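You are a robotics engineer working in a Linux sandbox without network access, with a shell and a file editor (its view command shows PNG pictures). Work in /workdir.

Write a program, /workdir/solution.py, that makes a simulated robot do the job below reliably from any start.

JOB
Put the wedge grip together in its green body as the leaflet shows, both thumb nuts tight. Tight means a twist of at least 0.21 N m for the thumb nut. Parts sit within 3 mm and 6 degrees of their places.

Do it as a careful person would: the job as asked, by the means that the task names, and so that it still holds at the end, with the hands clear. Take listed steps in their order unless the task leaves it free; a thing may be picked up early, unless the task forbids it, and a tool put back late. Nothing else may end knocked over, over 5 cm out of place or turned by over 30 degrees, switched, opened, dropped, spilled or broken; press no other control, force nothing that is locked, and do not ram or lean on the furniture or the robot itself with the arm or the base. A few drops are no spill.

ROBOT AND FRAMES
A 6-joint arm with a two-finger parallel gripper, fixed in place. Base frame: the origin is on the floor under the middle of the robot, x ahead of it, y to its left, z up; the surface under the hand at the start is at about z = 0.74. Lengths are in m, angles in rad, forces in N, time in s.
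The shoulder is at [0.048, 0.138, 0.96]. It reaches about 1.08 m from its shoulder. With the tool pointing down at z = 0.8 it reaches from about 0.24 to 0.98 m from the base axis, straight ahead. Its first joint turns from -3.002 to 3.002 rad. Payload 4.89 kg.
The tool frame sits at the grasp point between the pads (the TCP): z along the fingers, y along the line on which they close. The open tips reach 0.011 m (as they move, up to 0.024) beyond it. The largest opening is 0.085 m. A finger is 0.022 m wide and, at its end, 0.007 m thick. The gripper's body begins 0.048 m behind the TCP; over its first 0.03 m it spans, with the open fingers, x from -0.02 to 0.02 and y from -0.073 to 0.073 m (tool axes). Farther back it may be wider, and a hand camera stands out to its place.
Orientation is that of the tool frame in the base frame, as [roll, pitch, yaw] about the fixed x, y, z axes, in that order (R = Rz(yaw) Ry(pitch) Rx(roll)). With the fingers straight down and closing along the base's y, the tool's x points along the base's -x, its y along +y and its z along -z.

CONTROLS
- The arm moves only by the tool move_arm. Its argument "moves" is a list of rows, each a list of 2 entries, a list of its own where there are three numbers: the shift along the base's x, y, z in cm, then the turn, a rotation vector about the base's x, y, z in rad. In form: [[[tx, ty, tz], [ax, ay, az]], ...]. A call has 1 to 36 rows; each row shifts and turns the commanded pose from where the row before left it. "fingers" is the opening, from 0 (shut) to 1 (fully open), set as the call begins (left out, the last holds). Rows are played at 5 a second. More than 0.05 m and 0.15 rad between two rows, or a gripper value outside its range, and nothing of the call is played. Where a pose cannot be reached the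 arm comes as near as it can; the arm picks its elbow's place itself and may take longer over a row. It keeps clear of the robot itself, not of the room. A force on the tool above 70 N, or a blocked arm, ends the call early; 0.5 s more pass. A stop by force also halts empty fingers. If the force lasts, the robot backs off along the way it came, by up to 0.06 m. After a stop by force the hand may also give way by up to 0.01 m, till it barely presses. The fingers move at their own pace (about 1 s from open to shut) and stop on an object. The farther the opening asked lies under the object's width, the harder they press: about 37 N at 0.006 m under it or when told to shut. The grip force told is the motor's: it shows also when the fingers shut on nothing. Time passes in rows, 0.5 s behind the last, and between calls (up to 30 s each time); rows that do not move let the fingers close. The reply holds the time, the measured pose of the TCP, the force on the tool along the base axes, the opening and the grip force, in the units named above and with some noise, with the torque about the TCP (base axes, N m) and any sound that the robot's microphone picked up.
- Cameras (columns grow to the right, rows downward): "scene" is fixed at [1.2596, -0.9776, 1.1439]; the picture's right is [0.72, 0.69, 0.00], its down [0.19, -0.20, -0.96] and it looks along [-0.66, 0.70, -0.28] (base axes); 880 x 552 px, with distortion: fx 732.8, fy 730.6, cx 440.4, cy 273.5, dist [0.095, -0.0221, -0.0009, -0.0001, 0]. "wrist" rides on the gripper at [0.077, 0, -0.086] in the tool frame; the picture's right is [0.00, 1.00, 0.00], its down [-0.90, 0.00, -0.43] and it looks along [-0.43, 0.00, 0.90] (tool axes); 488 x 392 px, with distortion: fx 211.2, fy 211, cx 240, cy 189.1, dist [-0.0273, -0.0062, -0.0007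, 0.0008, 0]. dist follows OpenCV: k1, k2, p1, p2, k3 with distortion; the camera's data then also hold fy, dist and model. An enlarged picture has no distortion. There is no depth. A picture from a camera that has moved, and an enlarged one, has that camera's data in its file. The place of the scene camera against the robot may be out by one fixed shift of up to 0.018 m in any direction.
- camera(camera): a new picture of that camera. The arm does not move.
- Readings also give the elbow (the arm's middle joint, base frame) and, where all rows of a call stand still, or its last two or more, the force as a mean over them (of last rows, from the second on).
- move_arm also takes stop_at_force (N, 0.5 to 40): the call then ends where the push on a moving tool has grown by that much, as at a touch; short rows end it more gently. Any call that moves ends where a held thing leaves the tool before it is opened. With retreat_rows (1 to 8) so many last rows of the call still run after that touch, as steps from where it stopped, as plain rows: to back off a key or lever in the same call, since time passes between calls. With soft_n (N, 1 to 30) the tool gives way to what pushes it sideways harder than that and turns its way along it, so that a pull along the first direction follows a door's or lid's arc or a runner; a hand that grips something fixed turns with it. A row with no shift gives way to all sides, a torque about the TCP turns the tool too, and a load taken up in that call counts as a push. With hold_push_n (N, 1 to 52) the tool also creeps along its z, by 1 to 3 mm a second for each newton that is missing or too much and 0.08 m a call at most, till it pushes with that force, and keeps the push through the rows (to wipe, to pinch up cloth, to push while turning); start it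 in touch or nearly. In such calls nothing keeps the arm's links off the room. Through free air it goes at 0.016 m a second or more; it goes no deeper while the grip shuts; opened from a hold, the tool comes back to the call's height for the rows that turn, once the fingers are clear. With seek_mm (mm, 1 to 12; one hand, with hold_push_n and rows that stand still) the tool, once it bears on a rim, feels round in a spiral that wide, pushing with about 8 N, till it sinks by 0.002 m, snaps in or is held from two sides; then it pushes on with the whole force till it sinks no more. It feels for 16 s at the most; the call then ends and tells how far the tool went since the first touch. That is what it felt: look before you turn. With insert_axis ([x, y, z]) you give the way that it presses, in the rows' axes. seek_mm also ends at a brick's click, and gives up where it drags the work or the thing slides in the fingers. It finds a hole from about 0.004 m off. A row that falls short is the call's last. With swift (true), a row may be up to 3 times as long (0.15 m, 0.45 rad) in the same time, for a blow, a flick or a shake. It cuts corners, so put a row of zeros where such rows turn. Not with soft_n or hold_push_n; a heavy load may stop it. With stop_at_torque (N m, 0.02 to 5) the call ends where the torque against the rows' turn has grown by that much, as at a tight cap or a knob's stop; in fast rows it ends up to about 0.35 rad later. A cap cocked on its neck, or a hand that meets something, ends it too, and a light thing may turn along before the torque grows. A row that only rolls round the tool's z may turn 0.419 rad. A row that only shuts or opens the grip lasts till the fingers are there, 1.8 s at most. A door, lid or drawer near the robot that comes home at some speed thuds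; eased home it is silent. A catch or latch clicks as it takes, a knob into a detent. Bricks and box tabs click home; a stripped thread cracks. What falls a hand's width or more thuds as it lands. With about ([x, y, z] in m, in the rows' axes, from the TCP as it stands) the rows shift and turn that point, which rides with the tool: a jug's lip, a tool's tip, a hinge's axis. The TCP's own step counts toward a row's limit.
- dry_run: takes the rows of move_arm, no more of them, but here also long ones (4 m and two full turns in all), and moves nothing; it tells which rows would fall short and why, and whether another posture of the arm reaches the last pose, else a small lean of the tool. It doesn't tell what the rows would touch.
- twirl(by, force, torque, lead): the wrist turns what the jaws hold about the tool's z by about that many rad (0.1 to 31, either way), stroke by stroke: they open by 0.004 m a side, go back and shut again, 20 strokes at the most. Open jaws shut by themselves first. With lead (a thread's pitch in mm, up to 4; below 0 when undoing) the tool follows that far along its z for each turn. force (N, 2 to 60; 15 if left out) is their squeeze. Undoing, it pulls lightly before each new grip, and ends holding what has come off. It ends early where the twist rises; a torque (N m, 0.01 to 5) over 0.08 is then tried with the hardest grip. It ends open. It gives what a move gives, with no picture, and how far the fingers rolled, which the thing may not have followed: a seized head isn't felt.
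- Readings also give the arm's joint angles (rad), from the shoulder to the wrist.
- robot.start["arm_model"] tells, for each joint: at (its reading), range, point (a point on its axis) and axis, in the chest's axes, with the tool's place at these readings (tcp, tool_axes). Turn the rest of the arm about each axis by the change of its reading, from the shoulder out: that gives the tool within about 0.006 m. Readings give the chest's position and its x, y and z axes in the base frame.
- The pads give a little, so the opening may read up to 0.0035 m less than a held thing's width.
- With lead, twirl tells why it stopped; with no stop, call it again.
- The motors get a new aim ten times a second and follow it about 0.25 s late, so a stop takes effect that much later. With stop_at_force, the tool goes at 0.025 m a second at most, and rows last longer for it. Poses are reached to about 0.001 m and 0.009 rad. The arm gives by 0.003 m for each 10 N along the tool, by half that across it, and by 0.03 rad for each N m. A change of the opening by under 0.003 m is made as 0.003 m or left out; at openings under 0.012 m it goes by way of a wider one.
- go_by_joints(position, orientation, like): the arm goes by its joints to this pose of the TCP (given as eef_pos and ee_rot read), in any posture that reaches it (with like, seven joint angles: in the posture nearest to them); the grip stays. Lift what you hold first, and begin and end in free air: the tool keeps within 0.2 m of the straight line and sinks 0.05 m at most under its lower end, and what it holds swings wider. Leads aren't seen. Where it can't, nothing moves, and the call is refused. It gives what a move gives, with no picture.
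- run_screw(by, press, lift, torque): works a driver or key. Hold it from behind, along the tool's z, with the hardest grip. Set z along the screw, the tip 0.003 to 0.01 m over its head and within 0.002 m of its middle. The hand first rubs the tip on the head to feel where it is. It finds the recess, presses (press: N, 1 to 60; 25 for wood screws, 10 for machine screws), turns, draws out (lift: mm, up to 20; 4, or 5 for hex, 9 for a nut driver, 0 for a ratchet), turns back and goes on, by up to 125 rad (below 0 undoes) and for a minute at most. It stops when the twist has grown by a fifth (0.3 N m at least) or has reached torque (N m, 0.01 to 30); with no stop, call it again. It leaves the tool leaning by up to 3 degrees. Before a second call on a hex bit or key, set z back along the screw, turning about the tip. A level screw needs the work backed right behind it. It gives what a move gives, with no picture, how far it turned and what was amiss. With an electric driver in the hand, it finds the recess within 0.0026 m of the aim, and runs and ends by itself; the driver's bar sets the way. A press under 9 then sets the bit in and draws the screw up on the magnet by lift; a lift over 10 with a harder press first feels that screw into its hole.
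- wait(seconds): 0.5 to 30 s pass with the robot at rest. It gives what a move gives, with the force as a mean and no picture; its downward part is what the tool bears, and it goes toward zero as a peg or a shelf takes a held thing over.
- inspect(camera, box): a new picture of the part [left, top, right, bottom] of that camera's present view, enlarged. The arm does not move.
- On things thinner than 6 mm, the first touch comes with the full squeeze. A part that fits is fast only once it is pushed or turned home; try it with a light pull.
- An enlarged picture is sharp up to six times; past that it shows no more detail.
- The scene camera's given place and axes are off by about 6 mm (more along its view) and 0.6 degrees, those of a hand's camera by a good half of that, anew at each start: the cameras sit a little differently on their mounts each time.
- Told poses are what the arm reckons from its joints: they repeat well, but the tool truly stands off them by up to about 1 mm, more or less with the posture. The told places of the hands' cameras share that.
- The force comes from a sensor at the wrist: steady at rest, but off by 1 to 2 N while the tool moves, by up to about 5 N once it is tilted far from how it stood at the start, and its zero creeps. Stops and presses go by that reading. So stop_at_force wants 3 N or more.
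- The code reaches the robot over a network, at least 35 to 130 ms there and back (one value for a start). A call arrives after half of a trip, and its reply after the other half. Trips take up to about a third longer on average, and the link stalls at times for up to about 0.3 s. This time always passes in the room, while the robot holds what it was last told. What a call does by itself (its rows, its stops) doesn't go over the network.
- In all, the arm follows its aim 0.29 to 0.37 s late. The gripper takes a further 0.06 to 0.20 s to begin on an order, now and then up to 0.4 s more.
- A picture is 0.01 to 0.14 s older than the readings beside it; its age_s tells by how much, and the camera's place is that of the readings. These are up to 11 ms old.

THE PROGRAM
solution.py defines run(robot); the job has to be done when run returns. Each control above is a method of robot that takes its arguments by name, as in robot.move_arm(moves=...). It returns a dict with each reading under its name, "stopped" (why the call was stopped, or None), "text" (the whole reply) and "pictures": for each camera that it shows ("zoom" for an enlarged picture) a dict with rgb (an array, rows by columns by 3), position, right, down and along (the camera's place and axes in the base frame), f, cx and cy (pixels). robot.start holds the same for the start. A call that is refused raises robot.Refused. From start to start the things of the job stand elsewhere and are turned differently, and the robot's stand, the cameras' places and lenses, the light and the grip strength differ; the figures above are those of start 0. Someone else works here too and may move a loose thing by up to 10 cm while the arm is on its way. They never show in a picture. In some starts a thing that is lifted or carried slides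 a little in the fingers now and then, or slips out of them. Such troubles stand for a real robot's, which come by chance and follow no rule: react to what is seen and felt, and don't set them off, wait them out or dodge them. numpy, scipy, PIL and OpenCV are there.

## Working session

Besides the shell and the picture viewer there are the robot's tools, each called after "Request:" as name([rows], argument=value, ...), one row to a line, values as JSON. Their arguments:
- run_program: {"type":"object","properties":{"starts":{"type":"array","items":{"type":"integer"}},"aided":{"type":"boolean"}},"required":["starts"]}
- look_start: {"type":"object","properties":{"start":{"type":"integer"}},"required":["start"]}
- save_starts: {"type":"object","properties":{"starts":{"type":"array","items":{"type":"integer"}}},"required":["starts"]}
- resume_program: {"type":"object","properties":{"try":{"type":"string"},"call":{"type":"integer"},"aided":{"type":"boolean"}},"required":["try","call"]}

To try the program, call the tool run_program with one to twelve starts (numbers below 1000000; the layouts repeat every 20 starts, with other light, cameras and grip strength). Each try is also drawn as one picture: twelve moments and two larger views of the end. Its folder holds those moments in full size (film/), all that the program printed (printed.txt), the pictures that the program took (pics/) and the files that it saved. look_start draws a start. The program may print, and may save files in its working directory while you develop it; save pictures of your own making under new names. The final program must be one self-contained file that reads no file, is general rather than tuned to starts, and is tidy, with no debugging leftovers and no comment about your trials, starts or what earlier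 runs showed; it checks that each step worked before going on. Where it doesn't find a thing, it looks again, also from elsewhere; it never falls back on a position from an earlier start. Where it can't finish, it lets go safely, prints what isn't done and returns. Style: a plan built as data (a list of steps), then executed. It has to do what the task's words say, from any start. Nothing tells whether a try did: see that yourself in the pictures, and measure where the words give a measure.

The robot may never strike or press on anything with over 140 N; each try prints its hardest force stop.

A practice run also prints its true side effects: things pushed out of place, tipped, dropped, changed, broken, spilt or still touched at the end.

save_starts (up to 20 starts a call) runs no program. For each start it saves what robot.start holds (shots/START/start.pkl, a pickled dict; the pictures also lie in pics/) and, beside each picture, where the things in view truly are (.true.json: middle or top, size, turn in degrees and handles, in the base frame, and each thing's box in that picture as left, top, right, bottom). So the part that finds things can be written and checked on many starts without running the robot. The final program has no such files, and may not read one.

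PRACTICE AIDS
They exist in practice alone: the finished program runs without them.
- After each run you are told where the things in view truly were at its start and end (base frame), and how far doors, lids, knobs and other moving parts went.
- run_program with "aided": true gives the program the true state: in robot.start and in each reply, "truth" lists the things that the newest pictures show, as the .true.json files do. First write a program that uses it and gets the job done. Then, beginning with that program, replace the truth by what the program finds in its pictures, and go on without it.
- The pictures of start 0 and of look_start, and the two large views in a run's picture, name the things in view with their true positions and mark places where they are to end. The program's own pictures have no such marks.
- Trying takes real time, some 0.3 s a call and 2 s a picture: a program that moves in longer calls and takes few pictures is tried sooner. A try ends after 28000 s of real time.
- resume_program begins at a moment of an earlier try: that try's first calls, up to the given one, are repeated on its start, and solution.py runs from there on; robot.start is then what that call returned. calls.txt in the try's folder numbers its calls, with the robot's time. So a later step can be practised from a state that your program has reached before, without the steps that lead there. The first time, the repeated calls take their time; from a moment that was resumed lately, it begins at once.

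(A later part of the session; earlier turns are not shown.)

```bash
cd /workdir; wc -l src/*.py dev/*.py tools/*.py
```

```text
   198 src/10_geom.py
    69 src/20_models.py
   112 src/25_kinds.py
   234 src/30_vision.py
   206 src/40_arm.py
    50 src/45_eyes.py
   376 src/50_find.py
   109 src/60_grasp.py
   258 src/70_job.py
    31 src/80_plan.py
    37 dev/collect.py
   102 dev/hooks.py
     3 tools/build.py
    22 tools/chk.py
    35 tools/explore_lib.py
    11 tools/fd2.py
    36 tools/fd3.py
    50 tools/fd4.py
    80 tools/fitdim.py
    44 tools/lib.py
    15 tools/mont.py
    22 tools/rectleaf.py
    11 tools/showlog.py
    11 tools/summ.py
    14 tools/summ2.py
    35 tools/t_arm.py
     8 tools/t_body.py
     8 tools/t_cal.py
    28 tools/t_col.py
    63 tools/t_det.py
    34 tools/t_leaf.py
    13 tools/t_leaf2.py
    14 tools/t_scene.py
  2339 total
```

```bash
cd /workdir; cat src/10_geom.py src/20_models.py src/25_kinds.py
```

```text
import collections
import functools
import itertools

import cv2
import numpy as np
from scipy.spatial import ConvexHull
from scipy.spatial.transform import Rotation

MM = 0.001
EX, EY, EZ = np.eye(3)


# ---------------------------------------------------------------- poses

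def rot(vector):
    return Rotation.from_rotvec(vector).as_matrix()


def rotvec(R):
    return Rotation.from_matrix(R).as_rotvec()


def pose(p=(0, 0, 0), R=None):
    T = np.eye(4)
    T[:3, 3] = p
    if R is not None:
        T[:3, :3] = R
    return T


def inv(T):
    return pose(-T[:3, :3].T @ T[:3, 3], T[:3, :3].T)


def apply(T, points):
    return np.asarray(points) @ T[:3, :3].T + T[:3, 3]


def shifted(T, shift):
    return pose(T[:3, 3] + shift, T[:3, :3])


def turned(T, vector, about):
    R = rot(vector)
    return pose(about + R @ (T[:3, 3] - about), R @ T[:3, :3])


def unit(v):
    return v / np.maximum(np.linalg.norm(v, axis=-1, keepdims=True), 1e-12)


def cross(a, b):
    return np.array([a[1] * b[2] - a[2] * b[1], a[2] * b[0] - a[0] * b[2], a[0] * b[1] - a[1] * b[0]])


def angle_between(A, B):
    return float(np.arccos(np.clip((np.trace(A[:3, :3].T @ B[:3, :3]) - 1) / 2, -1, 1)))


def distance(A, B):
    return float(np.linalg.norm(A[:3, 3] - B[:3, 3]))


# ---------------------------------------------------------------- solids

class Hull:
    """A convex solid: its corners, and its faces as normals and offsets."""

    def __init__(self, corners, planes=None):
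        self.corners = np.asarray(corners, float)
        if planes is None:
            planes = ConvexHull(self.corners).equations
            planes = planes[np.unique(planes.round(6), axis=0, return_index=True)[1]]
        self.planes = planes
        self.middle = (self.corners.min(0) + self.corners.max(0)) / 2
        self.radius = np.linalg.norm(self.corners - self.middle, axis=1).max()
        self.is_box = len(planes) == 6 and abs(np.abs(planes[:, :3] @ planes[:, :3].T).sum() - 12) < 1e-3

    def at(self, T):
        normals = self.planes[:, :3] @ T[:3, :3].T
        return Hull(apply(T, self.corners), np.c_[normals, self.planes[:, 3] - normals @ T[:3, 3]])

    def gap(self, points):
        """How far the points are outside (exact for a box, else a lower bound); negative inside."""
        beyond = points @ self.planes[:, :3].T + self.planes[:, 3]
        most = beyond.max(-1)
        if self.is_box:
            return np.where(most > 0, np.linalg.norm(np.maximum(beyond, 0), axis=-1), most)
        return most

    def in_way(self, middle, radius, eye):
        """Whether the solid might stand between a ball and the eye."""
        way = eye - middle
        off = self.middle - middle
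        off = off - way * min(max(off @ way / (way @ way), 0), 1)
        return off @ off < (self.radius + radius) ** 2

    def hides(self, points, eye):
        """Whether the solid stands between each point and the eye."""
        start = points @ self.planes[:, :3].T + self.planes[:, 3]
        slope = self.planes[:, :3] @ eye + self.planes[:, 3] - start
        cross = -start / np.where(np.abs(slope) < 1e-12, 1e-12, slope)
        enter = np.where(slope < -1e-12, cross, 0).max(1)
        leave = np.where(slope >= -1e-12, cross, 1).min(1)
        return np.maximum(enter, 0) < np.minimum(leave, 1)

    def edges(self):
        """Each edge as its two ends and the normals of the two faces that meet in it."""
        touch = np.abs(self.corners @ self.planes[:, :3].T + self.planes[:, 3]) < 1e-6
        shared = touch.T.astype(int) @ touch
        for i, j in zip(*np.nonzero(np.triu(shared, 1) == 2)):
            a, b = self.corners[touch[:, i] & touch[:, j]]
            yield a, b, self.planes[i, :3], self.planes[j, :3]


def rectangle(x0, x1, y0, y1):
    return np.array([(x0, y0), (x1, y0), (x1, y1), (x0, y1)], float)


def circle(x, y, r, n=32):
    a = (np.arange(n) + 0.5) * 2 * np.pi / n
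    return np.c_[x + r * np.cos(a), y + r * np.sin(a)]


def outward(outline):
    """The outward normal of each side of an outline."""
    side = np.roll(outline, -1, 0) - outline
    area = np.sum(outline[:, 0] * side[:, 1] - outline[:, 1] * side[:, 0])
    return unit(np.c_[side[:, 1], -side[:, 0]]) * np.sign(area)


def prism(outline, z0, z1, top=0.0, foot=0.0):
    """An upright convex prism, in mm, with a chamfer round its top and its foot."""
    outline = np.asarray(outline, float)
    n = outward(outline)
    before = np.roll(n, 1, 0)
    mitre = (n + before) / (1 + np.sum(n * before, 1, keepdims=True))
    rings = {(z0, foot), (z0 + foot, 0), (z1 - top, 0), (z1, top)}
    return Hull(np.vstack([np.c_[outline - c * mitre, np.full(len(outline), z)] for z, c in sorted(rings)]) * MM)


def box(x0, x1, y0, y1, z0, z1, top=0.0, foot=0.0):
    return prism(rectangle(x0, x1, y0, y1), z0, z1, top, foot)


def outline_edges(outline, z0, z1, hole=False):
    """The edges of an upright prism of any outline, or the rims of a hole; in mm."""
    outline = np.asarray(outline, float)
    n = np.c_[outward(outline), np.zeros(len(outline))] * (-1 if hole else 1)
    for i, (a, b) in enumerate(zip(outline, np.roll(outline, -1, 0))):
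        for z, face in ((z0, -EZ), (z1, EZ)):
            yield np.r_[a, z] * MM, np.r_[b, z] * MM, face, face if hole else n[i]
        if not hole:
            yield np.r_[a, z0] * MM, np.r_[a, z1] * MM, n[i - 1], n[i]


class Shape:
    """A rigid thing: convex pieces, and points along the edges that a camera may see."""

    def __init__(self, hulls, edges=None, holes=(), step=1.2 * MM):
        self.hulls = hulls
        self.corners = np.vstack([h.corners for h in hulls])
        self.middle = (self.corners.min(0) + self.corners.max(0)) / 2
        self.radius = np.linalg.norm(self.corners - self.middle, axis=1).max()
        edges = [e for h in hulls for e in h.edges()] if edges is None else list(edges)
        rows = []
        for a, b, n1, n2 in edges + list(holes):
            count = max(1, int(np.linalg.norm(b - a) / step))
            for share in (np.arange(count) + 0.5) / count:
                rows.append(np.r_[a + share * (b - a), unit(b - a), n1, n2])
        rows = np.random.default_rng(0).permutation(rows)
        lifted = rows[:, :3] + 0.1 * MM * unit(rows[:, 6:9] + rows[:, 9:12])
        open_air = np.min([h.gap(lifted) for h in hulls], 0) > 0.01 * MM
        rows, self.lifted = rows[open_air], lifted[open_air]
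        self.points, self.tangents, self.n1, self.n2 = (rows[:, i:i + 3] for i in (0, 3, 6, 9))
        bend = np.sum(self.n1 * self.n2, 1)
        self.smooth = (bend > 0.8) & (bend < 0.99999)
        cells = np.floor(np.vstack([self.corners, self.points]) / (3.5 * step))
        self.frame = np.vstack([self.corners, self.points])[np.unique(cells, axis=0, return_index=True)[1]]

    def at(self, T):
        return [h.at(T) for h in self.hulls]

    def visible(self, T, eye, screens=(), most=None):
        """The edge points that an eye sees, and which of them lie on the outline."""
        local = apply(inv(T), eye)
        ray = unit(local - self.points)
        a, b = np.sum(ray * self.n1, 1), np.sum(ray * self.n2, 1)
        rim = a * b < 0
        index = np.nonzero((np.maximum(a, b) > 0.0) & (rim | ~self.smooth))[0][:most]
        for hull in self.hulls:
            index = index[~hull.hides(self.lifted[index], local)]
        middle = apply(T, self.middle)
        for hull in screens:
            if hull.in_way(middle, self.radius, eye):
                index = index[~hull.hides(apply(T, self.lifted[index]), eye)]
        return index, rim[index]


# ---------------------------------------------------------------- the things of the job, in mm
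# The body's frame: on the table under its middle, x along it, y toward its back wall, z up.

FLOOR, SLIDE, WALL, BOSS, STUD = 16, 20, 40, 51, 69
AXIS_Y, PIN_X, STUD_X = -10.55, 32, 78
BOARD, SOCKETS = 8, [(-60, 90), (0, 90)]


def body_shape():
    hulls = [box(-100, 100, -55.5, 55.5, 2, FLOOR, 1, 1),
             box(-100, 100, 41.5, 55.5, FLOOR, WALL, 2),
             box(-15.6, 15.6, -55.5, 19.1, FLOOR, SLIDE, 1.2)]
    for side in np.array([(1, 1), (-1, 1)]):
        hulls += [prism(side * [(34.9, -55.5), (100, -55.5), (100, 41.5), (59.8, 41.5)], FLOOR, WALL, 2),
                  prism(side * rectangle(64, 96, AXIS_Y - 20, AXIS_Y + 20), WALL, BOSS, 1),
                  prism(side * circle(STUD_X, AXIS_Y, 4, 16), BOSS, STUD, 1)]
    return Shape(hulls)


def carrier_shape():
    rim = [(-15.9, -30), (6.4, -30), (21.5, 30), (-15.9, 30), (-15.9, 8.2), (-9.5, 11.9), (-9.5, -11.9), (-15.9, -8.2)]
    pieces = [[(-9.5, -30), rim[1], rim[2], (-9.5, 30)],
              [rim[3], rim[4], rim[5], (-9.5, 30)],
              [rim[6], rim[7], rim[0], (-9.5, -30)]]
    return Shape([prism(piece, -17, 17) for piece in pieces], outline_edges(rim, -17, 17),
                 outline_edges(circle(0, 0, 5.4), -17, 17, hole=True), step=0.8 * MM)


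def jaw_shape():
    tongue = [(-2, -6.3), (6.4, -11.45), (6.4, 11.45), (-2, 6.3)]
    return Shape([box(-9.2, 0, -20, 20, -19.5, 19.5, 1, 1), prism(tongue, -19.5, 19.5, 1.2, 1.2)], step=0.8 * MM)


def plate_shape():
    holes = [edge for x, r in ((0, 6), (STUD_X - PIN_X, 4.65))
             for edge in outline_edges(circle(x, 0, r), -2.5, 2.5, hole=True)]
    return Shape([box(-8, 62, -22, 22, -2.5, 2.5)], holes=holes, step=0.8 * MM)


def nut_shape():
    return Shape([prism(circle(0, 0, 15, 12), -1.5, 10.5), prism(circle(0, 0, 9, 12), -10.5, -1.5)],
                 holes=outline_edges(circle(0, 0, 4.3), -10.5, 10.5, hole=True), step=0.6 * MM)


def leaflet_shape():
    sheet = box(-210, 210, 0, 3, 0, 299).at(pose((0, -0.0963, 0.0053), rot(-np.radians(30) * EX)))
    return Shape([sheet, box(-210, 210, -96, 96, 0, 4)], sheet.edges(), step=3 * MM)


def pin_board_shape():
    rails = [box(x - 4, x + 4, -109, 20, BOARD, BOARD + 10) for x in (-71, -29)]
    sockets = [prism(circle(x, y, 13, 16), BOARD, BOARD + 20) for x, y in SOCKETS]
    return Shape([box(-95, 95, -120, 120, 0, BOARD)] + rails + sockets, step=2 * MM)


BODY, LEAFLET, PIN_BOARD = body_shape(), leaflet_shape(), pin_board_shape()
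JAW_BOARD = Shape([box(-95, 95, -125, 125, 0, BOARD)], step=1.5 * MM)
TUB = Shape([box(-105, 105, -145, 145, 0, 80)], step=3 * MM)
RACK = box(-75, -25, -109, 20, 0, BOARD + 10)
WASHING = Shape([prism(rectangle(-105, 105, -145, 145), 80, 155, 40)], step=4 * MM)

OPEN = 0.0853


def tip(width):
    """How far the finger tips reach beyond the TCP at this opening."""
    return np.sqrt(0.0575 ** 2 - (0.037 - (OPEN - width) / 2) ** 2) - 0.0332


Grasp = collections.namedtuple("Grasp", "pose width cost")


def grasps(point, ahead, across, width, cost=0.0):
    """The two grasps, in a part's frame, with the middle of the finger tips at a point; in mm."""
    return [Grasp(pose(np.array(point) * MM - tip(width * MM) * ahead, np.c_[cross(y, ahead), y, ahead]), width * MM, cost)
            for y in (across, -across)]


class Kind:
    """A kind of loose part.

    turns, flip: so many turns about z, and a half turn about this axis, leave it the same;
    ups: the directions that may point up while it rests, of which the first few are usual;
    tint: its colour, by brightness and by red and blue against green, all beside the table's;
    holds: the grasps with which it can be seated;
    pinches: other ways to take it, as the line of closing and the box between two faces, in mm.
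    """

    def __init__(self, name, count, shape, turns, flip, ups, usual, tint, holds, pinches):
        self.name, self.count, self.shape, self.ups, self.usual = name, count, shape, ups, usual
        self.tint, self.holds, self.pinches = tint, holds, pinches
        self.spins, self.twist, self.rides = max(turns // 2, 1), 0.03, 0.0
        self.same = [rot(2 * np.pi * k / turns * EZ) for k in range(turns)]
        if flip is not None:
            self.same += [R @ rot(np.pi * flip) for R in self.same]

    def resting(self, R, spot):
        """The pose, turned by R, with the middle over a spot and the lowest corner at its height."""
        middle = R @ self.shape.middle
        return pose(spot - [middle[0], middle[1], (self.shape.corners @ R[2]).min()], R)

    def lies(self, up):
        """The turns about the vertical that look different with this side up."""
        R = Rotation.align_vectors([EZ], [up])[0].as_matrix()
        span = 2 * np.pi / sum(np.allclose(S @ up, up) for S in self.same)
        return [rot(yaw * EZ) @ R for yaw in np.linspace(0, span, int(span * self.shape.radius / 0.009) + 1, endpoint=False)]

    def likest(self, T, other):
        """Of the poses that look the same as T, the one nearest to the other."""
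        return min((T @ pose(R=S) for S in self.same), key=lambda same: angle_between(same, other))

    def regrasps(self, goal):
        """Each direction that may point up, and how many regrasps it takes from there till the goal does."""
        ups = np.unique(np.round([S @ up for S in self.same for up in self.ups], 6), axis=0)
        level = np.abs(ups @ np.transpose([S @ across for S in self.same for across, _ in self.pinches])) < 0.26
        linked = (level @ level.T) & (ups @ ups.T > -0.3)
        counts = np.where(np.max([ups @ S @ goal for S in self.same], 0) > 0.99, 0, 9)
        for _ in range(3):
            counts = np.minimum(counts, np.where(linked, counts + 1, 9).min(1))
        return ups, counts

    def pinch_grasps(self):
        """Grasps from all round each pinch, the dearer the less the pads cover and the more off its middle."""
        found = []
        for across, bounds in self.pinches:
            bounds = np.reshape(bounds, (3, 2))
            middle, width = bounds.mean(1), np.ptp(bounds, axis=1) @ across
            face = np.array(list(itertools.product(*([m] if a else np.arange(b[0] + 0.5, b[1])
                                                     for m, a, b in zip(middle, across, bounds)))))
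            for angle, depth, aside in itertools.product(np.arange(24) * np.pi / 12, range(-14, 15, 2), (0, -5, 5, -10, 10)):
                ahead = rot(angle * across) @ np.roll(across, 1)
                side = cross(across, ahead)
                point = middle + depth * ahead + aside * side
                behind = (point - face) @ ahead
                under = face[(behind > 0) & (behind < 36) & (np.abs((face - point) @ side) < 11)]
                if len(under) >= 45 and behind.max() < 45:
                    found += grasps(point, ahead, across, width, 80 / len(under) + np.linalg.norm(under.mean(0) - middle) / 30)
        return found


def carrier_holds():
    """Across the wedge with one pad flat on it, clear of the groove's mouth; from either face."""
    normal = unit(np.array([60, -15.1, 0]))
    edge = np.array([-15.9, 11.5, 0])
    width = (np.array([6.4, -30, 0]) - edge) @ normal
    middle = edge + width / 2 * normal - 11 * cross(EZ, normal)
    return [g for up in (EZ, -EZ) for g in grasps(middle + 8.5 * up, -up, normal, width)]


def grey_tint(light, red, blue):
    return (np.abs(red - 0.04) < 0.14) & (np.abs(blue) < 0.17) & (light > 0.55)


PUSHER = Kind("pusher block", 1, Shape([box(-53, 53, -10.5, 10.5, -17, 17, 1, 1)], step=MM), 2, EX, [EZ, EY, EX], 2,
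              lambda light, red, blue: (red > 0.3) & (blue > -0.7),
              [g for x in (0, -12, 12) for g in grasps((x, 0, 8.5), -EZ, EY, 21, abs(x) / 20)],
              [(EY, (-20, 20, -10.5, 10.5, -17, 17)), (EZ, (-20, 20, -10.5, 10.5, -17, 17))])
CARRIER = Kind("jaw carrier", 2, carrier_shape(), 1, None, [EZ, -EZ, EX, unit(np.array([-60, 15.1, 0])), -EY, EY], 2,
               grey_tint, carrier_holds(),
               [(EY, (-15.9, 6.4, -30, 30, -17, 17)), (EZ, (-9.5, 12, -15, 25, -17, 17))])
JAW = Kind("toothed jaw", 2, jaw_shape(), 1, EX, [EZ, EX, -EX, EY], 3,
           lambda light, red, blue: (np.abs(red - 0.04) < 0.2) & (np.abs(blue - 0.04) < 0.2) & (light < 0.7),
           [g for x in (-4.6, -0.6, -8.6) for g in grasps((x, 0, 11.8), -EZ, EY, 40, abs(x + 4.6) / 20)]
           + grasps((-1.4, 0, 11.8), -EZ, EX, 15.6, 0.3),
           [(EY, (-9.2, 0, -20, 20, -19.5, 19.5)), (EZ, (-9.2, 6.4, -12, 12, -19.5, 19.5)),
            (EX, (-9.2, 6.4, -11, 11, -19.5, 19.5))])
PIN = Kind("guide pin", 2, Shape([prism(circle(0, 0, 5, 24), -25, 25, 1.15, 1.15)], step=0.6 * MM), 24, EX, [EZ, EX], 1,
           grey_tint, grasps((4, 0, 11), -EZ, EY, 10), [(EY, (-4, 4, -5, 5, -25, 25))])
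PLATE = Kind("keeper plate", 2, plate_shape(), 1, EX, [EZ], 1,
             lambda light, red, blue: (red < -0.1) & (blue > 0.12),
             [g for x in (27, 17, 37) for g in grasps((x, 0, -1.7), -EZ, EY, 44, abs(x - 27) / 20)],
             [(EY, (-8, 62, -22, 22, -2.5, 2.5)), (EX, (-8, 62, -22, 22, -2.5, 2.5)), (EZ, (-8, 62, -22, 22, -2.5, 2.5))])
NUT = Kind("thumb nut", 2, nut_shape(), 12, None, [EZ, -EZ, EX], 1,
           lambda light, red, blue: (blue < -0.6) | (light > 1.7) & (red < 0.1),
           grasps((0, 0, -1.5), -EZ, EY, 29),
           [(EY, (-6, 6, -14.5, 14.5, -1.5, 10.5)), (EZ, (-7, 7, -7, 7, -10.5, 10.5))])
KINDS = [PLATE, NUT, PIN, PUSHER, JAW, CARRIER]
CARRIER.twist, NUT.twist, NUT.rides = 0.2, 0.1, 0.0135
```

```bash
cd /workdir; cat src/30_vision.py src/40_arm.py src/45_eyes.py
```

```text
# ---------------------------------------------------------------- pictures

BINS = 8


class View:
    """One picture without distortion, its camera's place, and the hand that stands in it."""

    def __init__(self, picture, mount, hand=()):
        self.rgb, self.f = picture["rgb"], float(picture["f"])
        self.centre = np.array([picture["cx"], picture["cy"]], float)
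        self.whole = "dist" in picture
        if self.whole:
            straight = np.array([[self.f, 0, picture["cx"]], [0, self.f, picture["cy"]], [0, 0, 1]])
            lens = straight.copy()
            lens[1, 1] = picture["fy"]
            maps = cv2.initUndistortRectifyMap(lens, np.array(picture["dist"], float), None, straight,
                                               self.rgb.shape[1::-1], cv2.CV_32FC1)
            self.rgb = cv2.remap(self.rgb, *maps, cv2.INTER_CUBIC, borderMode=cv2.BORDER_REPLICATE)
        u, _, vt = np.linalg.svd(np.c_[picture["right"], picture["down"], picture["along"]])
        self.told = pose(picture["position"], u @ vt)
        self.mount, self.hand = mount, list(hand)
        self.size = np.array(self.rgb.shape[1::-1])
        self.tone = cv2.GaussianBlur(16 * np.sqrt(self.rgb.astype(np.float32) + 8), (0, 0), 0.7)
        self.maps = {}

    @property
    def T(self):
        return self.told @ self.mount

    @property
    def eye(self):
        return self.T[:3, 3]

    def local(self, points):
        return apply(inv(self.T), points)

    def project(self, points):
        q = self.local(points)
        return q[..., :2] / np.maximum(q[..., 2:], 0.01) * self.f + self.centre

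    def on_level(self, pixels, z):
        """Where the rays through these pixels meet the height z."""
        q = (np.asarray(pixels, float) - self.centre) / self.f
        ray = np.concatenate([q, np.ones_like(q[..., :1])], -1) @ self.T[:3, :3].T
        return self.eye + ray * (z - self.eye[2]) / np.minimum(ray[..., 2:], -0.02)

    def scale(self, point):
        """Pixels to the metre at that point."""
        return self.f / max(self.local(point)[2], 0.01)

    def inside(self, pixels, border=1):
        return np.all((pixels >= border) & (pixels < self.size - 1 - border), -1)

    def cover(self, hulls, grow=0):
        """The pixels that these solids cover."""
        mask = np.zeros(self.rgb.shape[:2], np.uint8)
        for hull in hulls:
            front = hull.corners[self.local(hull.corners)[:, 2] > 0.02]
            if len(front) > 2:
                cv2.fillConvexPoly(mask, cv2.convexHull(self.project(front).round().astype(np.int32)), 1)
        return cv2.dilate(mask, np.ones((2 * grow + 1,) * 2, np.uint8)) > 0

    def sees(self, points, screens=(), border=1):
        """Which points lie in the picture with nothing before them."""
        seen = self.inside(self.project(points), border)
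        middle = points.mean(0)
        radius = np.linalg.norm(points - middle, axis=1).max()
        for hull in self.hand + list(screens):
            if hull.in_way(middle, radius, self.eye):
                seen[seen] = ~hull.hides(points[seen], self.eye)
        return seen

    def sample(self, image, points):
        pixels = np.clip(self.project(points).round(), 0, self.size - 1).astype(int)
        return image[..., pixels[:, 1], pixels[:, 0]]

    def tinted(self, tint, grey):
        """Which pixels have that colour."""
        if tint not in self.maps:
            r, g, b = np.moveaxis((cv2.blur(self.rgb, (3, 3)) + 3.0) / grey, 2, 0)
            self.maps[tint] = tint(g, np.log(r / g), np.log(b / g)).astype(np.float32)
        return self.maps[tint]

    def response(self, reach):
        """For each direction, how strong an edge runs within so many pixels."""
        reach = int(np.clip(round(reach), 1, 24))
        if reach not in self.maps:
            tone = cv2.GaussianBlur(self.tone, (0, 0), 0.6)
            gx, gy = (cv2.Sobel(tone, cv2.CV_32F, *d, scale=1 / 8) for d in ((1, 0), (0, 1)))
            xx, xy, yy = (cv2.GaussianBlur(np.sum(a, 2), (0, 0), 0.8) for a in (gx * gx, gx * gy, gy * gy))
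            sharp = np.hypot(xx - yy, 2 * xy)
            strength, direction = sharp / (sharp + 16), np.arctan2(2 * xy, xx - yy)
            disc = cv2.getStructuringElement(cv2.MORPH_ELLIPSE, (2 * reach + 1,) * 2)
            maps = np.array([cv2.blur(cv2.dilate(strength * np.maximum(np.cos(direction - 2 * np.pi * b / BINS), 0) ** 2, disc),
                                      (reach // 2 * 2 + 1,) * 2) for b in range(BINS)], np.float32)
            self.maps[reach] = maps - 0.5 * np.roll(maps, BINS // 2, 0)
        return self.maps[reach]

    def trace(self, shape, T, screens=(), most=None):
        """The visible edge points of a shape: in the room, in the picture, and their normals there."""
        index, rim = shape.visible(T, self.eye, self.hand + list(screens), most)
        points = apply(T, shape.points[index])
        pixels = self.project(points)
        along = unit(self.project(points + 1e-4 * shape.tangents[index] @ T[:3, :3].T) - pixels)
        return points, pixels, np.c_[-along[:, 1], along[:, 0]], rim

    def nearest_edges(self, pixels, normals, spread):
        """Along each normal, the offset to the likeliest edge, and its strength."""
        steps = np.arange(-np.ceil(2 * spread + 2), np.ceil(2 * spread + 2) + 0.1, 0.5)
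        along = np.c_[normals[:, 1], -normals[:, 0]]
        line = pixels[:, None] + steps[:, None] * normals[:, None]
        profile = sum(cv2.remap(self.tone, (line + k * along[:, None]).astype(np.float32), None, cv2.INTER_CUBIC,
                                borderMode=cv2.BORDER_REPLICATE) for k in (-1.5, 0, 1.5)) / 3
        slope = np.linalg.norm(profile[:, 2:] - profile[:, :-2], axis=2)
        before, here, after, steps = slope[:, :-2], slope[:, 1:-1], slope[:, 2:], steps[2:-2]
        merit = (here >= after) * (here > before) * np.sqrt(np.maximum(here - 2, 0)) * np.exp(-0.5 * (steps / spread) ** 2)
        best = np.arange(len(pixels)), merit.argmax(1)
        bend = np.minimum(before[best] - 2 * here[best] + after[best], -1e-6)
        offset = steps[best[1]] + np.clip(0.25 * (before[best] - after[best]) / bend, -0.5, 0.5)
        return offset, np.clip((here[best] - 2) / 6, 0, 1) * (merit[best] > 0)


def sweep(shape, views, poses, shifts, slack, screens=()):
    """How well edges bear out each pose at each shift, give or take the slack: a table of scores."""
    scores, middle = [], apply(poses[0], shape.middle)
    screens = [h for h in screens if any(h.in_way(middle, 1.5 * shape.radius, view.eye) for view in views)]
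    for T in poses:
        total, count = np.zeros(len(shifts)), np.zeros(len(shifts))
        for view in views:
            points, _, normals, _ = view.trace(shape, T, screens, most=200)
            bins = np.round(np.arctan2(normals[:, 1], normals[:, 0]) * BINS / np.pi).astype(int) % BINS
            q = view.local(points).astype(np.float32) + (shifts @ view.T[:3, :3]).astype(np.float32)[:, None]
            zoom = view.f / np.maximum(q[..., 2], 0.01)
            u, v = ((q[..., k] * zoom + (view.centre[k] + 0.5)).astype(int) for k in (0, 1))
            seen = (u > 0) & (v > 0) & (u < view.size[0]) & (v < view.size[1])
            response = view.response(slack * view.scale(apply(T, shape.middle)))
            total += np.sum(response[bins, v * seen, u * seen] * seen, 1)
            count += seen.sum(1)
        scores.append(total / (count + 25))
    return np.array(scores)


def grid(radius, step):
    line = np.arange(-int(radius / step), int(radius / step) + 1) * step
    points = np.array([(x, y, 0) for x in line for y in line])
    return points[np.linalg.norm(points, axis=1) <= radius]


def best_guesses(shape, views, poses, shifts, slack, count, screens=()):
    """The best scoring poses of a sweep that differ from each other."""
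    scores = sweep(shape, views, poses, shifts, slack, screens)
    guesses = []
    for i in np.argsort(-scores.max(1)):
        T = shifted(poses[i], shifts[scores[i].argmax()])
        if all(angle_between(T, other) > 0.2 or distance(T, other) > 4 * slack for other in guesses):
            guesses.append(T)
        if len(guesses) == count:
            break
    return guesses


def fit(shape, views, T, spreads, give, screens=(), axes=np.eye(3), mount=None):
    """Pulls a shape's edges onto those in the views.

    spreads: how far to look for an edge, round by round; give: how freely the pose may shift and
    turn along the axes. With a mount, the camera's mount is corrected along with the pose.
    """
    start, n = T, 6 if mount is None else 12
    frame = np.kron(np.eye(4), axes)
    stiffness = (frame / np.square(np.r_[give, [5 * MM] * 3, [0.01] * 3]) @ frame.T)[:n, :n]
    for spread in spreads:
        middle = apply(T, shape.middle)
        rows, misses, weights, widths = [], [], [], []
        for view in views:
            points, pixels, normals, _ = view.trace(shape, T, screens, most=2500)
            keep = view.inside(pixels, 3)
            if keep.sum() < 5:
                continue
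            points, pixels, normals = points[keep], pixels[keep], normals[keep]
            width = max(spread * view.scale(middle), 1.0)
            offset, strength = view.nearest_edges(pixels, normals, width)
            q = view.local(points)
            pull = np.c_[normals, -np.sum(normals * q[:, :2], 1) / q[:, 2]] * view.f / q[:, 2:]
            push = pull @ view.T[:3, :3].T
            rows.append(np.c_[push, np.cross(points - middle, push), -pull, -np.cross(q, pull)])
            misses.append(offset)
            weights.append(strength)
            widths.append(np.full(len(offset), width))
        if not rows:
            break
        J, miss, weight, width = np.vstack(rows)[:, :n], *map(np.concatenate, (misses, weights, widths))
        strayed = np.r_[middle - apply(start, shape.middle), rotvec(T[:3, :3] @ start[:3, :3].T)]
        if mount is not None:
            strayed = np.r_[strayed, mount[:3, 3], rotvec(mount[:3, :3])]
        step = np.zeros(n)
        for softness in (1.5, 1.0, 0.7, 0.5, 0.4, 0.4):
            w = weight / (1 + ((miss - J @ step) / (softness * width)) ** 2) ** 2 / (4 * width ** 2)
            step = np.linalg.solve((J * w[:, None]).T @ J + stiffness, J.T @ (w * miss) - stiffness @ strayed)
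        T = shifted(turned(T, step[3:6], middle), step[:3])
        if mount is not None:
            mount[:] = mount @ pose(step[6:9], rot(step[9:]))
    return T


def support(shape, views, T, screens=(), slack=0.25 * MM):
    """The share of a shape's visible edges that the views bear out, its outline counting most."""
    hits, count = 0.0, 0.0
    for view in views:
        points, pixels, normals, rim = view.trace(shape, T, screens, most=1500)
        keep = view.inside(pixels, 3)
        if keep.any():
            width = max(slack * view.scale(points.mean(0)), 0.8)
            offset, strength = view.nearest_edges(pixels[keep], normals[keep], width)
            weight = np.where(rim[keep], 1.0, 0.4)
            hits += np.sum(weight * np.minimum(2 * strength, 1) / (1 + (offset / width) ** 4))
            count += weight.sum()
    return hits / (count + 15)


def narrowing(start, end=0.25 * MM):
    """Search spreads that shrink from start to end."""
    return list(np.geomspace(start, end, 2 + int(2.2 * np.log(start / end)))) + [end]


def level(shift, turn, lift=1 * MM):
    """The give of a thing that stands flat."""
    return [shift, shift, lift, 0.002, 0.002, turn]


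def loose(shift, turn):
    return [shift] * 3 + [turn] * 3


# ---------------------------------------------------------------- the arm, the hand and the room round them

UPPER, FORE, WRIST, TOOL = 0.425, 0.392, 0.1, 0.242
SHOULDER_SIDE, ELBOW_SIDE, WRIST_SIDE = 0.138, 0.007, 0.134


class Trouble(Exception):
    """A step did not work."""


@functools.lru_cache(None)
def hand_boxes(half_mm):
    """The hand as boxes in the tool's frame (low and high corner), and all their corners."""
    h, t = half_mm, tip(2 * half_mm * MM) / MM
    finger = [(-11, 11, h, h + 7.5, t - 38, t), (-8, 8, h + 7.5, h + 14, t - 38, t - 3),
              (-14, 14, h + 7.5, h + 22, t - 46, t - 26), (-20, 20, h + 3, h + 34, t - 64, t - 38),
              (-20, 20, 20, max(h + 34, 62), -100, t - 64)]
    rest = [(-20, 20, -40, 40, -78, -48), (-44, 44, -44, 44, -145, -72), (-60, -28, -19, 19, -120, -69),
            (40, 100, -23, 23, -125, -77)]
    rows = finger + [(x0, x1, -y1, -y0, z0, z1) for x0, x1, y0, y1, z0, z1 in finger] + rest
    boxes = np.array(rows, float).reshape(-1, 3, 2) * MM
    return boxes, np.array([corner for b in boxes for corner in itertools.product(*b)])


def hand_hulls(T, width):
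    """The parts of the hand that stand in the pictures, a little larger than they are."""
    boxes, _ = hand_boxes(round(width / 2 / MM, 1))
    grown = boxes[:-1] + np.array([-0.6, 0.6]) * MM
    return [Hull(list(itertools.product(*b))).at(T) for b in grown]


class Thing:
    """A shape at a pose, and the berth to give it beyond its faces; a soft one may be brushed at need."""

    def __init__(self, shape, T, berth=0.0, soft=False):
        self.shape, self.berth, self.least = shape, berth, 2 * MM if soft else -np.inf
        self.put(T)

    def put(self, T):
        self.T, self.hulls = T, self.shape.at(T)
        self.middle, self.frame = apply(T, self.shape.middle), apply(T, self.shape.frame)

    def gap(self, points, radii=0.0):
        return max(min((h.gap(points) - radii).min() for h in self.hulls) - self.berth, self.least)


class Arm:
    """Kinematics, clearance and motion."""

    def __init__(self, robot):
        self.robot, model = robot, robot.start["arm_model"]
        self.foot = np.array(robot.start["chest position"]) + model["point"][0]
        self.ranges = np.delete(model["range"], 2, 0) + [0.06, -0.06]
        self.table = 0.74
        self.read(robot.start)
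        self.aim = self.T

    def read(self, reply):
        self.T = pose(reply["eef_pos"], Rotation.from_euler("xyz", reply["ee_rot"]).as_matrix())
        self.width, self.force = reply["gripper_width"], np.array(reply["ft_force"])
        self.reply = reply

    def joints(self, T):
        """The joint angles for a pose with the elbow up; None where it is out of reach."""
        x, z = T[:3, 0], T[:3, 2]
        centre = T[:3, 3] - TOOL * z - self.foot
        if np.hypot(*centre[:2]) < 0.3:
            return None
        q1 = np.arctan2(centre[1], centre[0]) - np.arcsin(WRIST_SIDE / np.hypot(*centre[:2]))
        out, side = np.array([(np.cos(q1), np.sin(q1), 0), (-np.sin(q1), np.cos(q1), 0)])
        link = unit(cross(z, side))
        w = centre - WRIST * link
        bend = ((w @ out) ** 2 + w[2] ** 2 - UPPER ** 2 - FORE ** 2) / (2 * UPPER * FORE)
        if abs(bend) > 0.96 or abs(z @ side) > 0.92:
            return None
        q3 = np.arccos(bend)
        q2 = np.arctan2(w @ out, w[2]) - np.arctan2(FORE * np.sin(q3), UPPER + FORE * bend)
        q = np.array([q1, q2, q3, q2 + q3 + np.arctan2(link[2], link @ out), np.arccos(z @ side),
                      np.arctan2(cross(x, link) @ z, -link @ x)])
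        return q if np.all((q > self.ranges[:, 0]) & (q < self.ranges[:, 1])) else None

    def frame(self, q):
        """At these joint angles: the tool's axes, and balls that fill the links, with their radii."""
        out, side = np.array([(np.cos(q[0]), np.sin(q[0]), 0), (-np.sin(q[0]), np.cos(q[0]), 0)])
        upper, fore, link = (np.sin(a) * out + np.cos(a) * EZ for a in (q[1], q[1] + q[2], q[1] + q[2] - q[3] + np.pi / 2))
        z = np.cos(q[4]) * side + np.sin(q[4]) * cross(side, link)
        x = -np.cos(q[5]) * link - np.sin(q[5]) * cross(z, link)
        shoulder, elbow = self.foot + SHOULDER_SIDE * side, self.foot + ELBOW_SIDE * side + UPPER * upper
        first = elbow + FORE * fore
        second = first + (WRIST_SIDE - ELBOW_SIDE) * side
        centre = second + WRIST * link
        rods = [(shoulder, shoulder + UPPER * upper, 0.052, 22), (shoulder + UPPER * upper, elbow, 0.058, 7),
                (elbow, first, 0.042, 16), (first - 0.02 * side, second, 0.045, 7),
                (second - 0.02 * link, centre, 0.045, 6), (centre - 0.02 * z, centre + 0.1 * z, 0.045, 6)]
        balls = np.vstack([a + np.outer(np.arange(n) / (n - 1), b - a) for a, b, _, n in rods])
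        return np.c_[x, cross(z, x), z], balls, np.concatenate([[r] * n for _, _, r, n in rods])

    def hand_gap(self, T, width, things):
        """The least room between the hand and the table or these things."""
        boxes, corners = hand_boxes(round(width / 2 / MM, 1))
        corners = apply(T, corners)
        gap = corners[:, 2].min() - self.table
        for thing in things:
            if np.linalg.norm(thing.middle - T[:3, 3] + 0.06 * T[:3, 2]) < thing.shape.radius + 0.15:
                local = ((thing.frame - T[:3, 3]) @ T[:3, :3])[:, None]
                beyond = np.maximum(np.maximum(boxes[..., 0] - local, local - boxes[..., 1]), 0)
                apart = np.sqrt(np.sum(beyond * beyond, 2).min()) - thing.berth
                gap = min(gap, max(apart, thing.least), thing.gap(corners))
        return gap

    def arm_gap(self, T, things):
        """The least room between the links and the table or these things; negative if out of reach."""
        q = self.joints(T)
        if q is None:
            return -1.0
        _, balls, radii = self.frame(q)
        lowest = (balls[:, 2] - radii).min()
        return min([lowest - self.table] + [t.gap(balls, radii) for t in things if t.frame[:, 2].max() > lowest - 0.05])

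    def load_gap(self, load, things):
        """The least room between a carried thing and the table or these things."""
        near = [t for t in things if np.linalg.norm(t.middle - load.middle) < t.shape.radius + load.shape.radius + 0.04]
        return min([load.frame[:, 2].min() - self.table]
                   + [min(t.gap(load.frame), max(load.gap(t.frame) - t.berth, t.least)) for t in near])

    def line(self, A, B, step=0.03, turn=0.12):
        """Poses from A straight to B, the tool turning the way that the joints allow."""
        qa, qb = self.joints(A), self.joints(B)
        by_joints = qa is not None and qb is not None and (angle_between(A, B) > 0.3 or abs(qb[5] - qa[5]) > 3)
        way = rotvec(B[:3, :3] @ A[:3, :3].T)
        swing = np.linalg.norm(way)
        if by_joints:
            axes = [self.frame(q)[0] for q in np.linspace(qa, qb, 9)]
            swing = 8 * max(angle_between(a, b) for a, b in zip(axes, axes[1:]))
        count = max(1, int(np.ceil(max(distance(A, B) / step, swing / turn))))
        return [pose(A[:3, 3] + s * (B[:3, 3] - A[:3, 3]),
                     self.frame(qa + s * (qb - qa))[0] if by_joints else rot(s * way) @ A[:3, :3])
                for s in np.arange(1, count + 1) / count]

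    def follow(self, poses, rest=1, **options):
        """Plays these poses as rows; tells why it was stopped, if it was."""
        rows, before = [], self.aim
        for T in poses:
            rows.append([list((T[:3, 3] - before[:3, 3]) * 100), list(rotvec(T[:3, :3] @ before[:3, :3].T))])
            before = T
        rows += [[[0, 0, 0], [0, 0, 0]]] * rest
        for first in range(0, len(rows), 36):
            self.read(self.robot.move_arm(moves=rows[first:first + 36], **options))
            if self.reply["stopped"]:
                break
        strayed = distance(self.T, before) > 6 * MM or angle_between(self.T, before) > 0.05
        self.aim = self.T if self.reply["stopped"] or strayed else before
        return self.reply["stopped"] or ("fell short" if strayed else None)

    def fingers(self, width):
        if abs(width - self.width) > MM:
            rows = 3 + int(abs(width - self.width) / OPEN * 5)
            self.follow([], rest=rows, fingers=float(np.clip(width / OPEN, 0, 1)))

    def settle(self, T, tolerance=0.2 * MM):
        """Goes to a pose close by and takes out what is left of the error."""
        self.follow(self.line(self.aim, T, 0.01))
        for _ in range(3):
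            shift, turn = T[:3, 3] - self.T[:3, 3], rotvec(T[:3, :3] @ self.T[:3, :3].T)
            if np.linalg.norm(shift) < tolerance and np.linalg.norm(turn) < 0.006 or self.reply["stopped"]:
                break
            self.follow([pose(self.aim[:3, 3] + shift, rot(turn * (np.linalg.norm(turn) > 0.004)) @ self.aim[:3, :3])])

    def route(self, goal, things, width, load=None, floor=0.0):
        """The lowest way to the goal that keeps clear of things: up, across and down; None if there is none.

        load: the shape that is carried, and its pose in the tool's frame; floor: the least height
        at which the tool goes across, unless the goal is near.
        """
        def room(T):
            gap = min(self.hand_gap(T, width, things), self.arm_gap(T, things))
            return gap if load is None else min(gap, self.load_gap(Thing(load[0], T @ load[1]), things))

        def above(T, z):
            """Over T at that height, drawn in toward the robot as far as the reach calls for."""
            rise, inward = max(z - T[2, 3], 0), unit((self.foot - T[:3, 3]) * [1, 1, 0])
            spots = (shifted(T, rise * (EZ + slope * inward)) for slope in (0, 0.3, 0.7, 1.5))
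            return next((S for S in spots if self.joints(S) is not None), T)

        start = self.aim
        ends = [(start, room(start)), (goal, room(goal))]
        near = distance(start, goal) < 0.05 and angle_between(start, goal) < 0.3
        low = max(min(start[2, 3], goal[2, 3]), 0 if near else floor)
        for z in low + np.array([0, 0.02, 0.04, 0.06, 0.09, 0.12, 0.16, 0.22, 0.3]):
            first, last = above(start, z), above(goal, z)
            halfway = self.line(first, last)
            halfway = halfway[(len(halfway) - 1) // 2]
            outward = unit((halfway[:3, 3] - self.foot) * [1, 1, 0])
            for bow in (0, 0.07, -0.07):
                corners = [start, first] + [shifted(halfway, bow * outward)] * (bow != 0) + [last, goal]
                path = [T for A, B in zip(corners, corners[1:]) for T in self.line(A, B, 0.015)]
                if all(room(T) > min([0.012] + [gap - MM + 0.2 * distance(T, end) for end, gap in ends]) for T in path):
                    return corners
        return None

    def travel(self, corners, step):
        poses = [T for A, B in zip(corners, corners[1:]) if distance(A, B) + angle_between(A, B) > 1e-5
                 for T in self.line(A, B, step, 0.14)]
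        return self.follow(poses)


# ---------------------------------------------------------------- the cameras

class Eyes:
    """Takes pictures, and keeps what is known of how each camera sits on its mount."""

    def __init__(self, robot, arm):
        self.robot, self.arm, self.lenses = robot, arm, robot.start["pictures"]
        self.mounts = {"wrist": np.eye(4), "scene": np.eye(4)}
        self.scene_true = False
        self.fixed = View(self.lenses["scene"], None).told
        self.holder = inv(arm.T) @ View(self.lenses["wrist"], None).told

    def place(self, camera, T):
        """Where a camera is while the tool is at T."""
        return (T @ self.holder if camera == "wrist" else self.fixed) @ self.mounts[camera]

    def frame(self, camera, points):
        """The part of the camera's present view that holds these points; None if they are out of it."""
        lens = self.lenses[camera]
        q = apply(inv(self.place(camera, self.arm.T)), points)
        q = np.clip(q[:, :2] / np.maximum(q[:, 2:], 0.01), -1.5, 1.5)
        pixels = q * (1 + lens["dist"][0] * np.sum(q * q, 1, keepdims=True)) * lens["f"] + [lens["cx"], lens["cy"]]
        size = np.array(lens["rgb"].shape[1::-1])
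        low, high = np.maximum(pixels.min(0) - 4, 0), np.minimum(pixels.max(0) + 4, size)
        if np.any(high <= low):
            return None
        half = size / 2 * np.clip(np.max((high - low) / size), 1 / 6, 1)
        middle = np.clip((low + high) / 2, half, size - half)
        return [int(round(v)) for v in np.r_[middle - half, middle + half]]

    def take(self, camera, points=None):
        """A picture, enlarged to these points if any are given."""
        part = None if points is None else self.frame(camera, points)
        if part is None:
            picture = self.robot.camera(camera=camera)["pictures"][camera]
        else:
            picture = self.robot.inspect(camera=camera, box=part)["pictures"]["zoom"]
        return View(picture, self.mounts[camera], hand_hulls(self.arm.T, self.arm.width))

    def station(self, target, away, heading, slant, tilt=0.0):
        """The tool's pose that puts the hand's camera so far from the target.

        The camera stands toward the heading as seen from the tool, and its ray slants that much
        from the tool's axis; a tilt lifts the camera's side of the hand.
        """
        R = rot(heading * EZ) @ rot(np.pi * EX) @ rot(tilt * EY)
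        ray = R @ [-np.sin(slant), 0, np.cos(slant)]
        return pose(target - away * ray - R @ self.holder[:3, 3], R)
```

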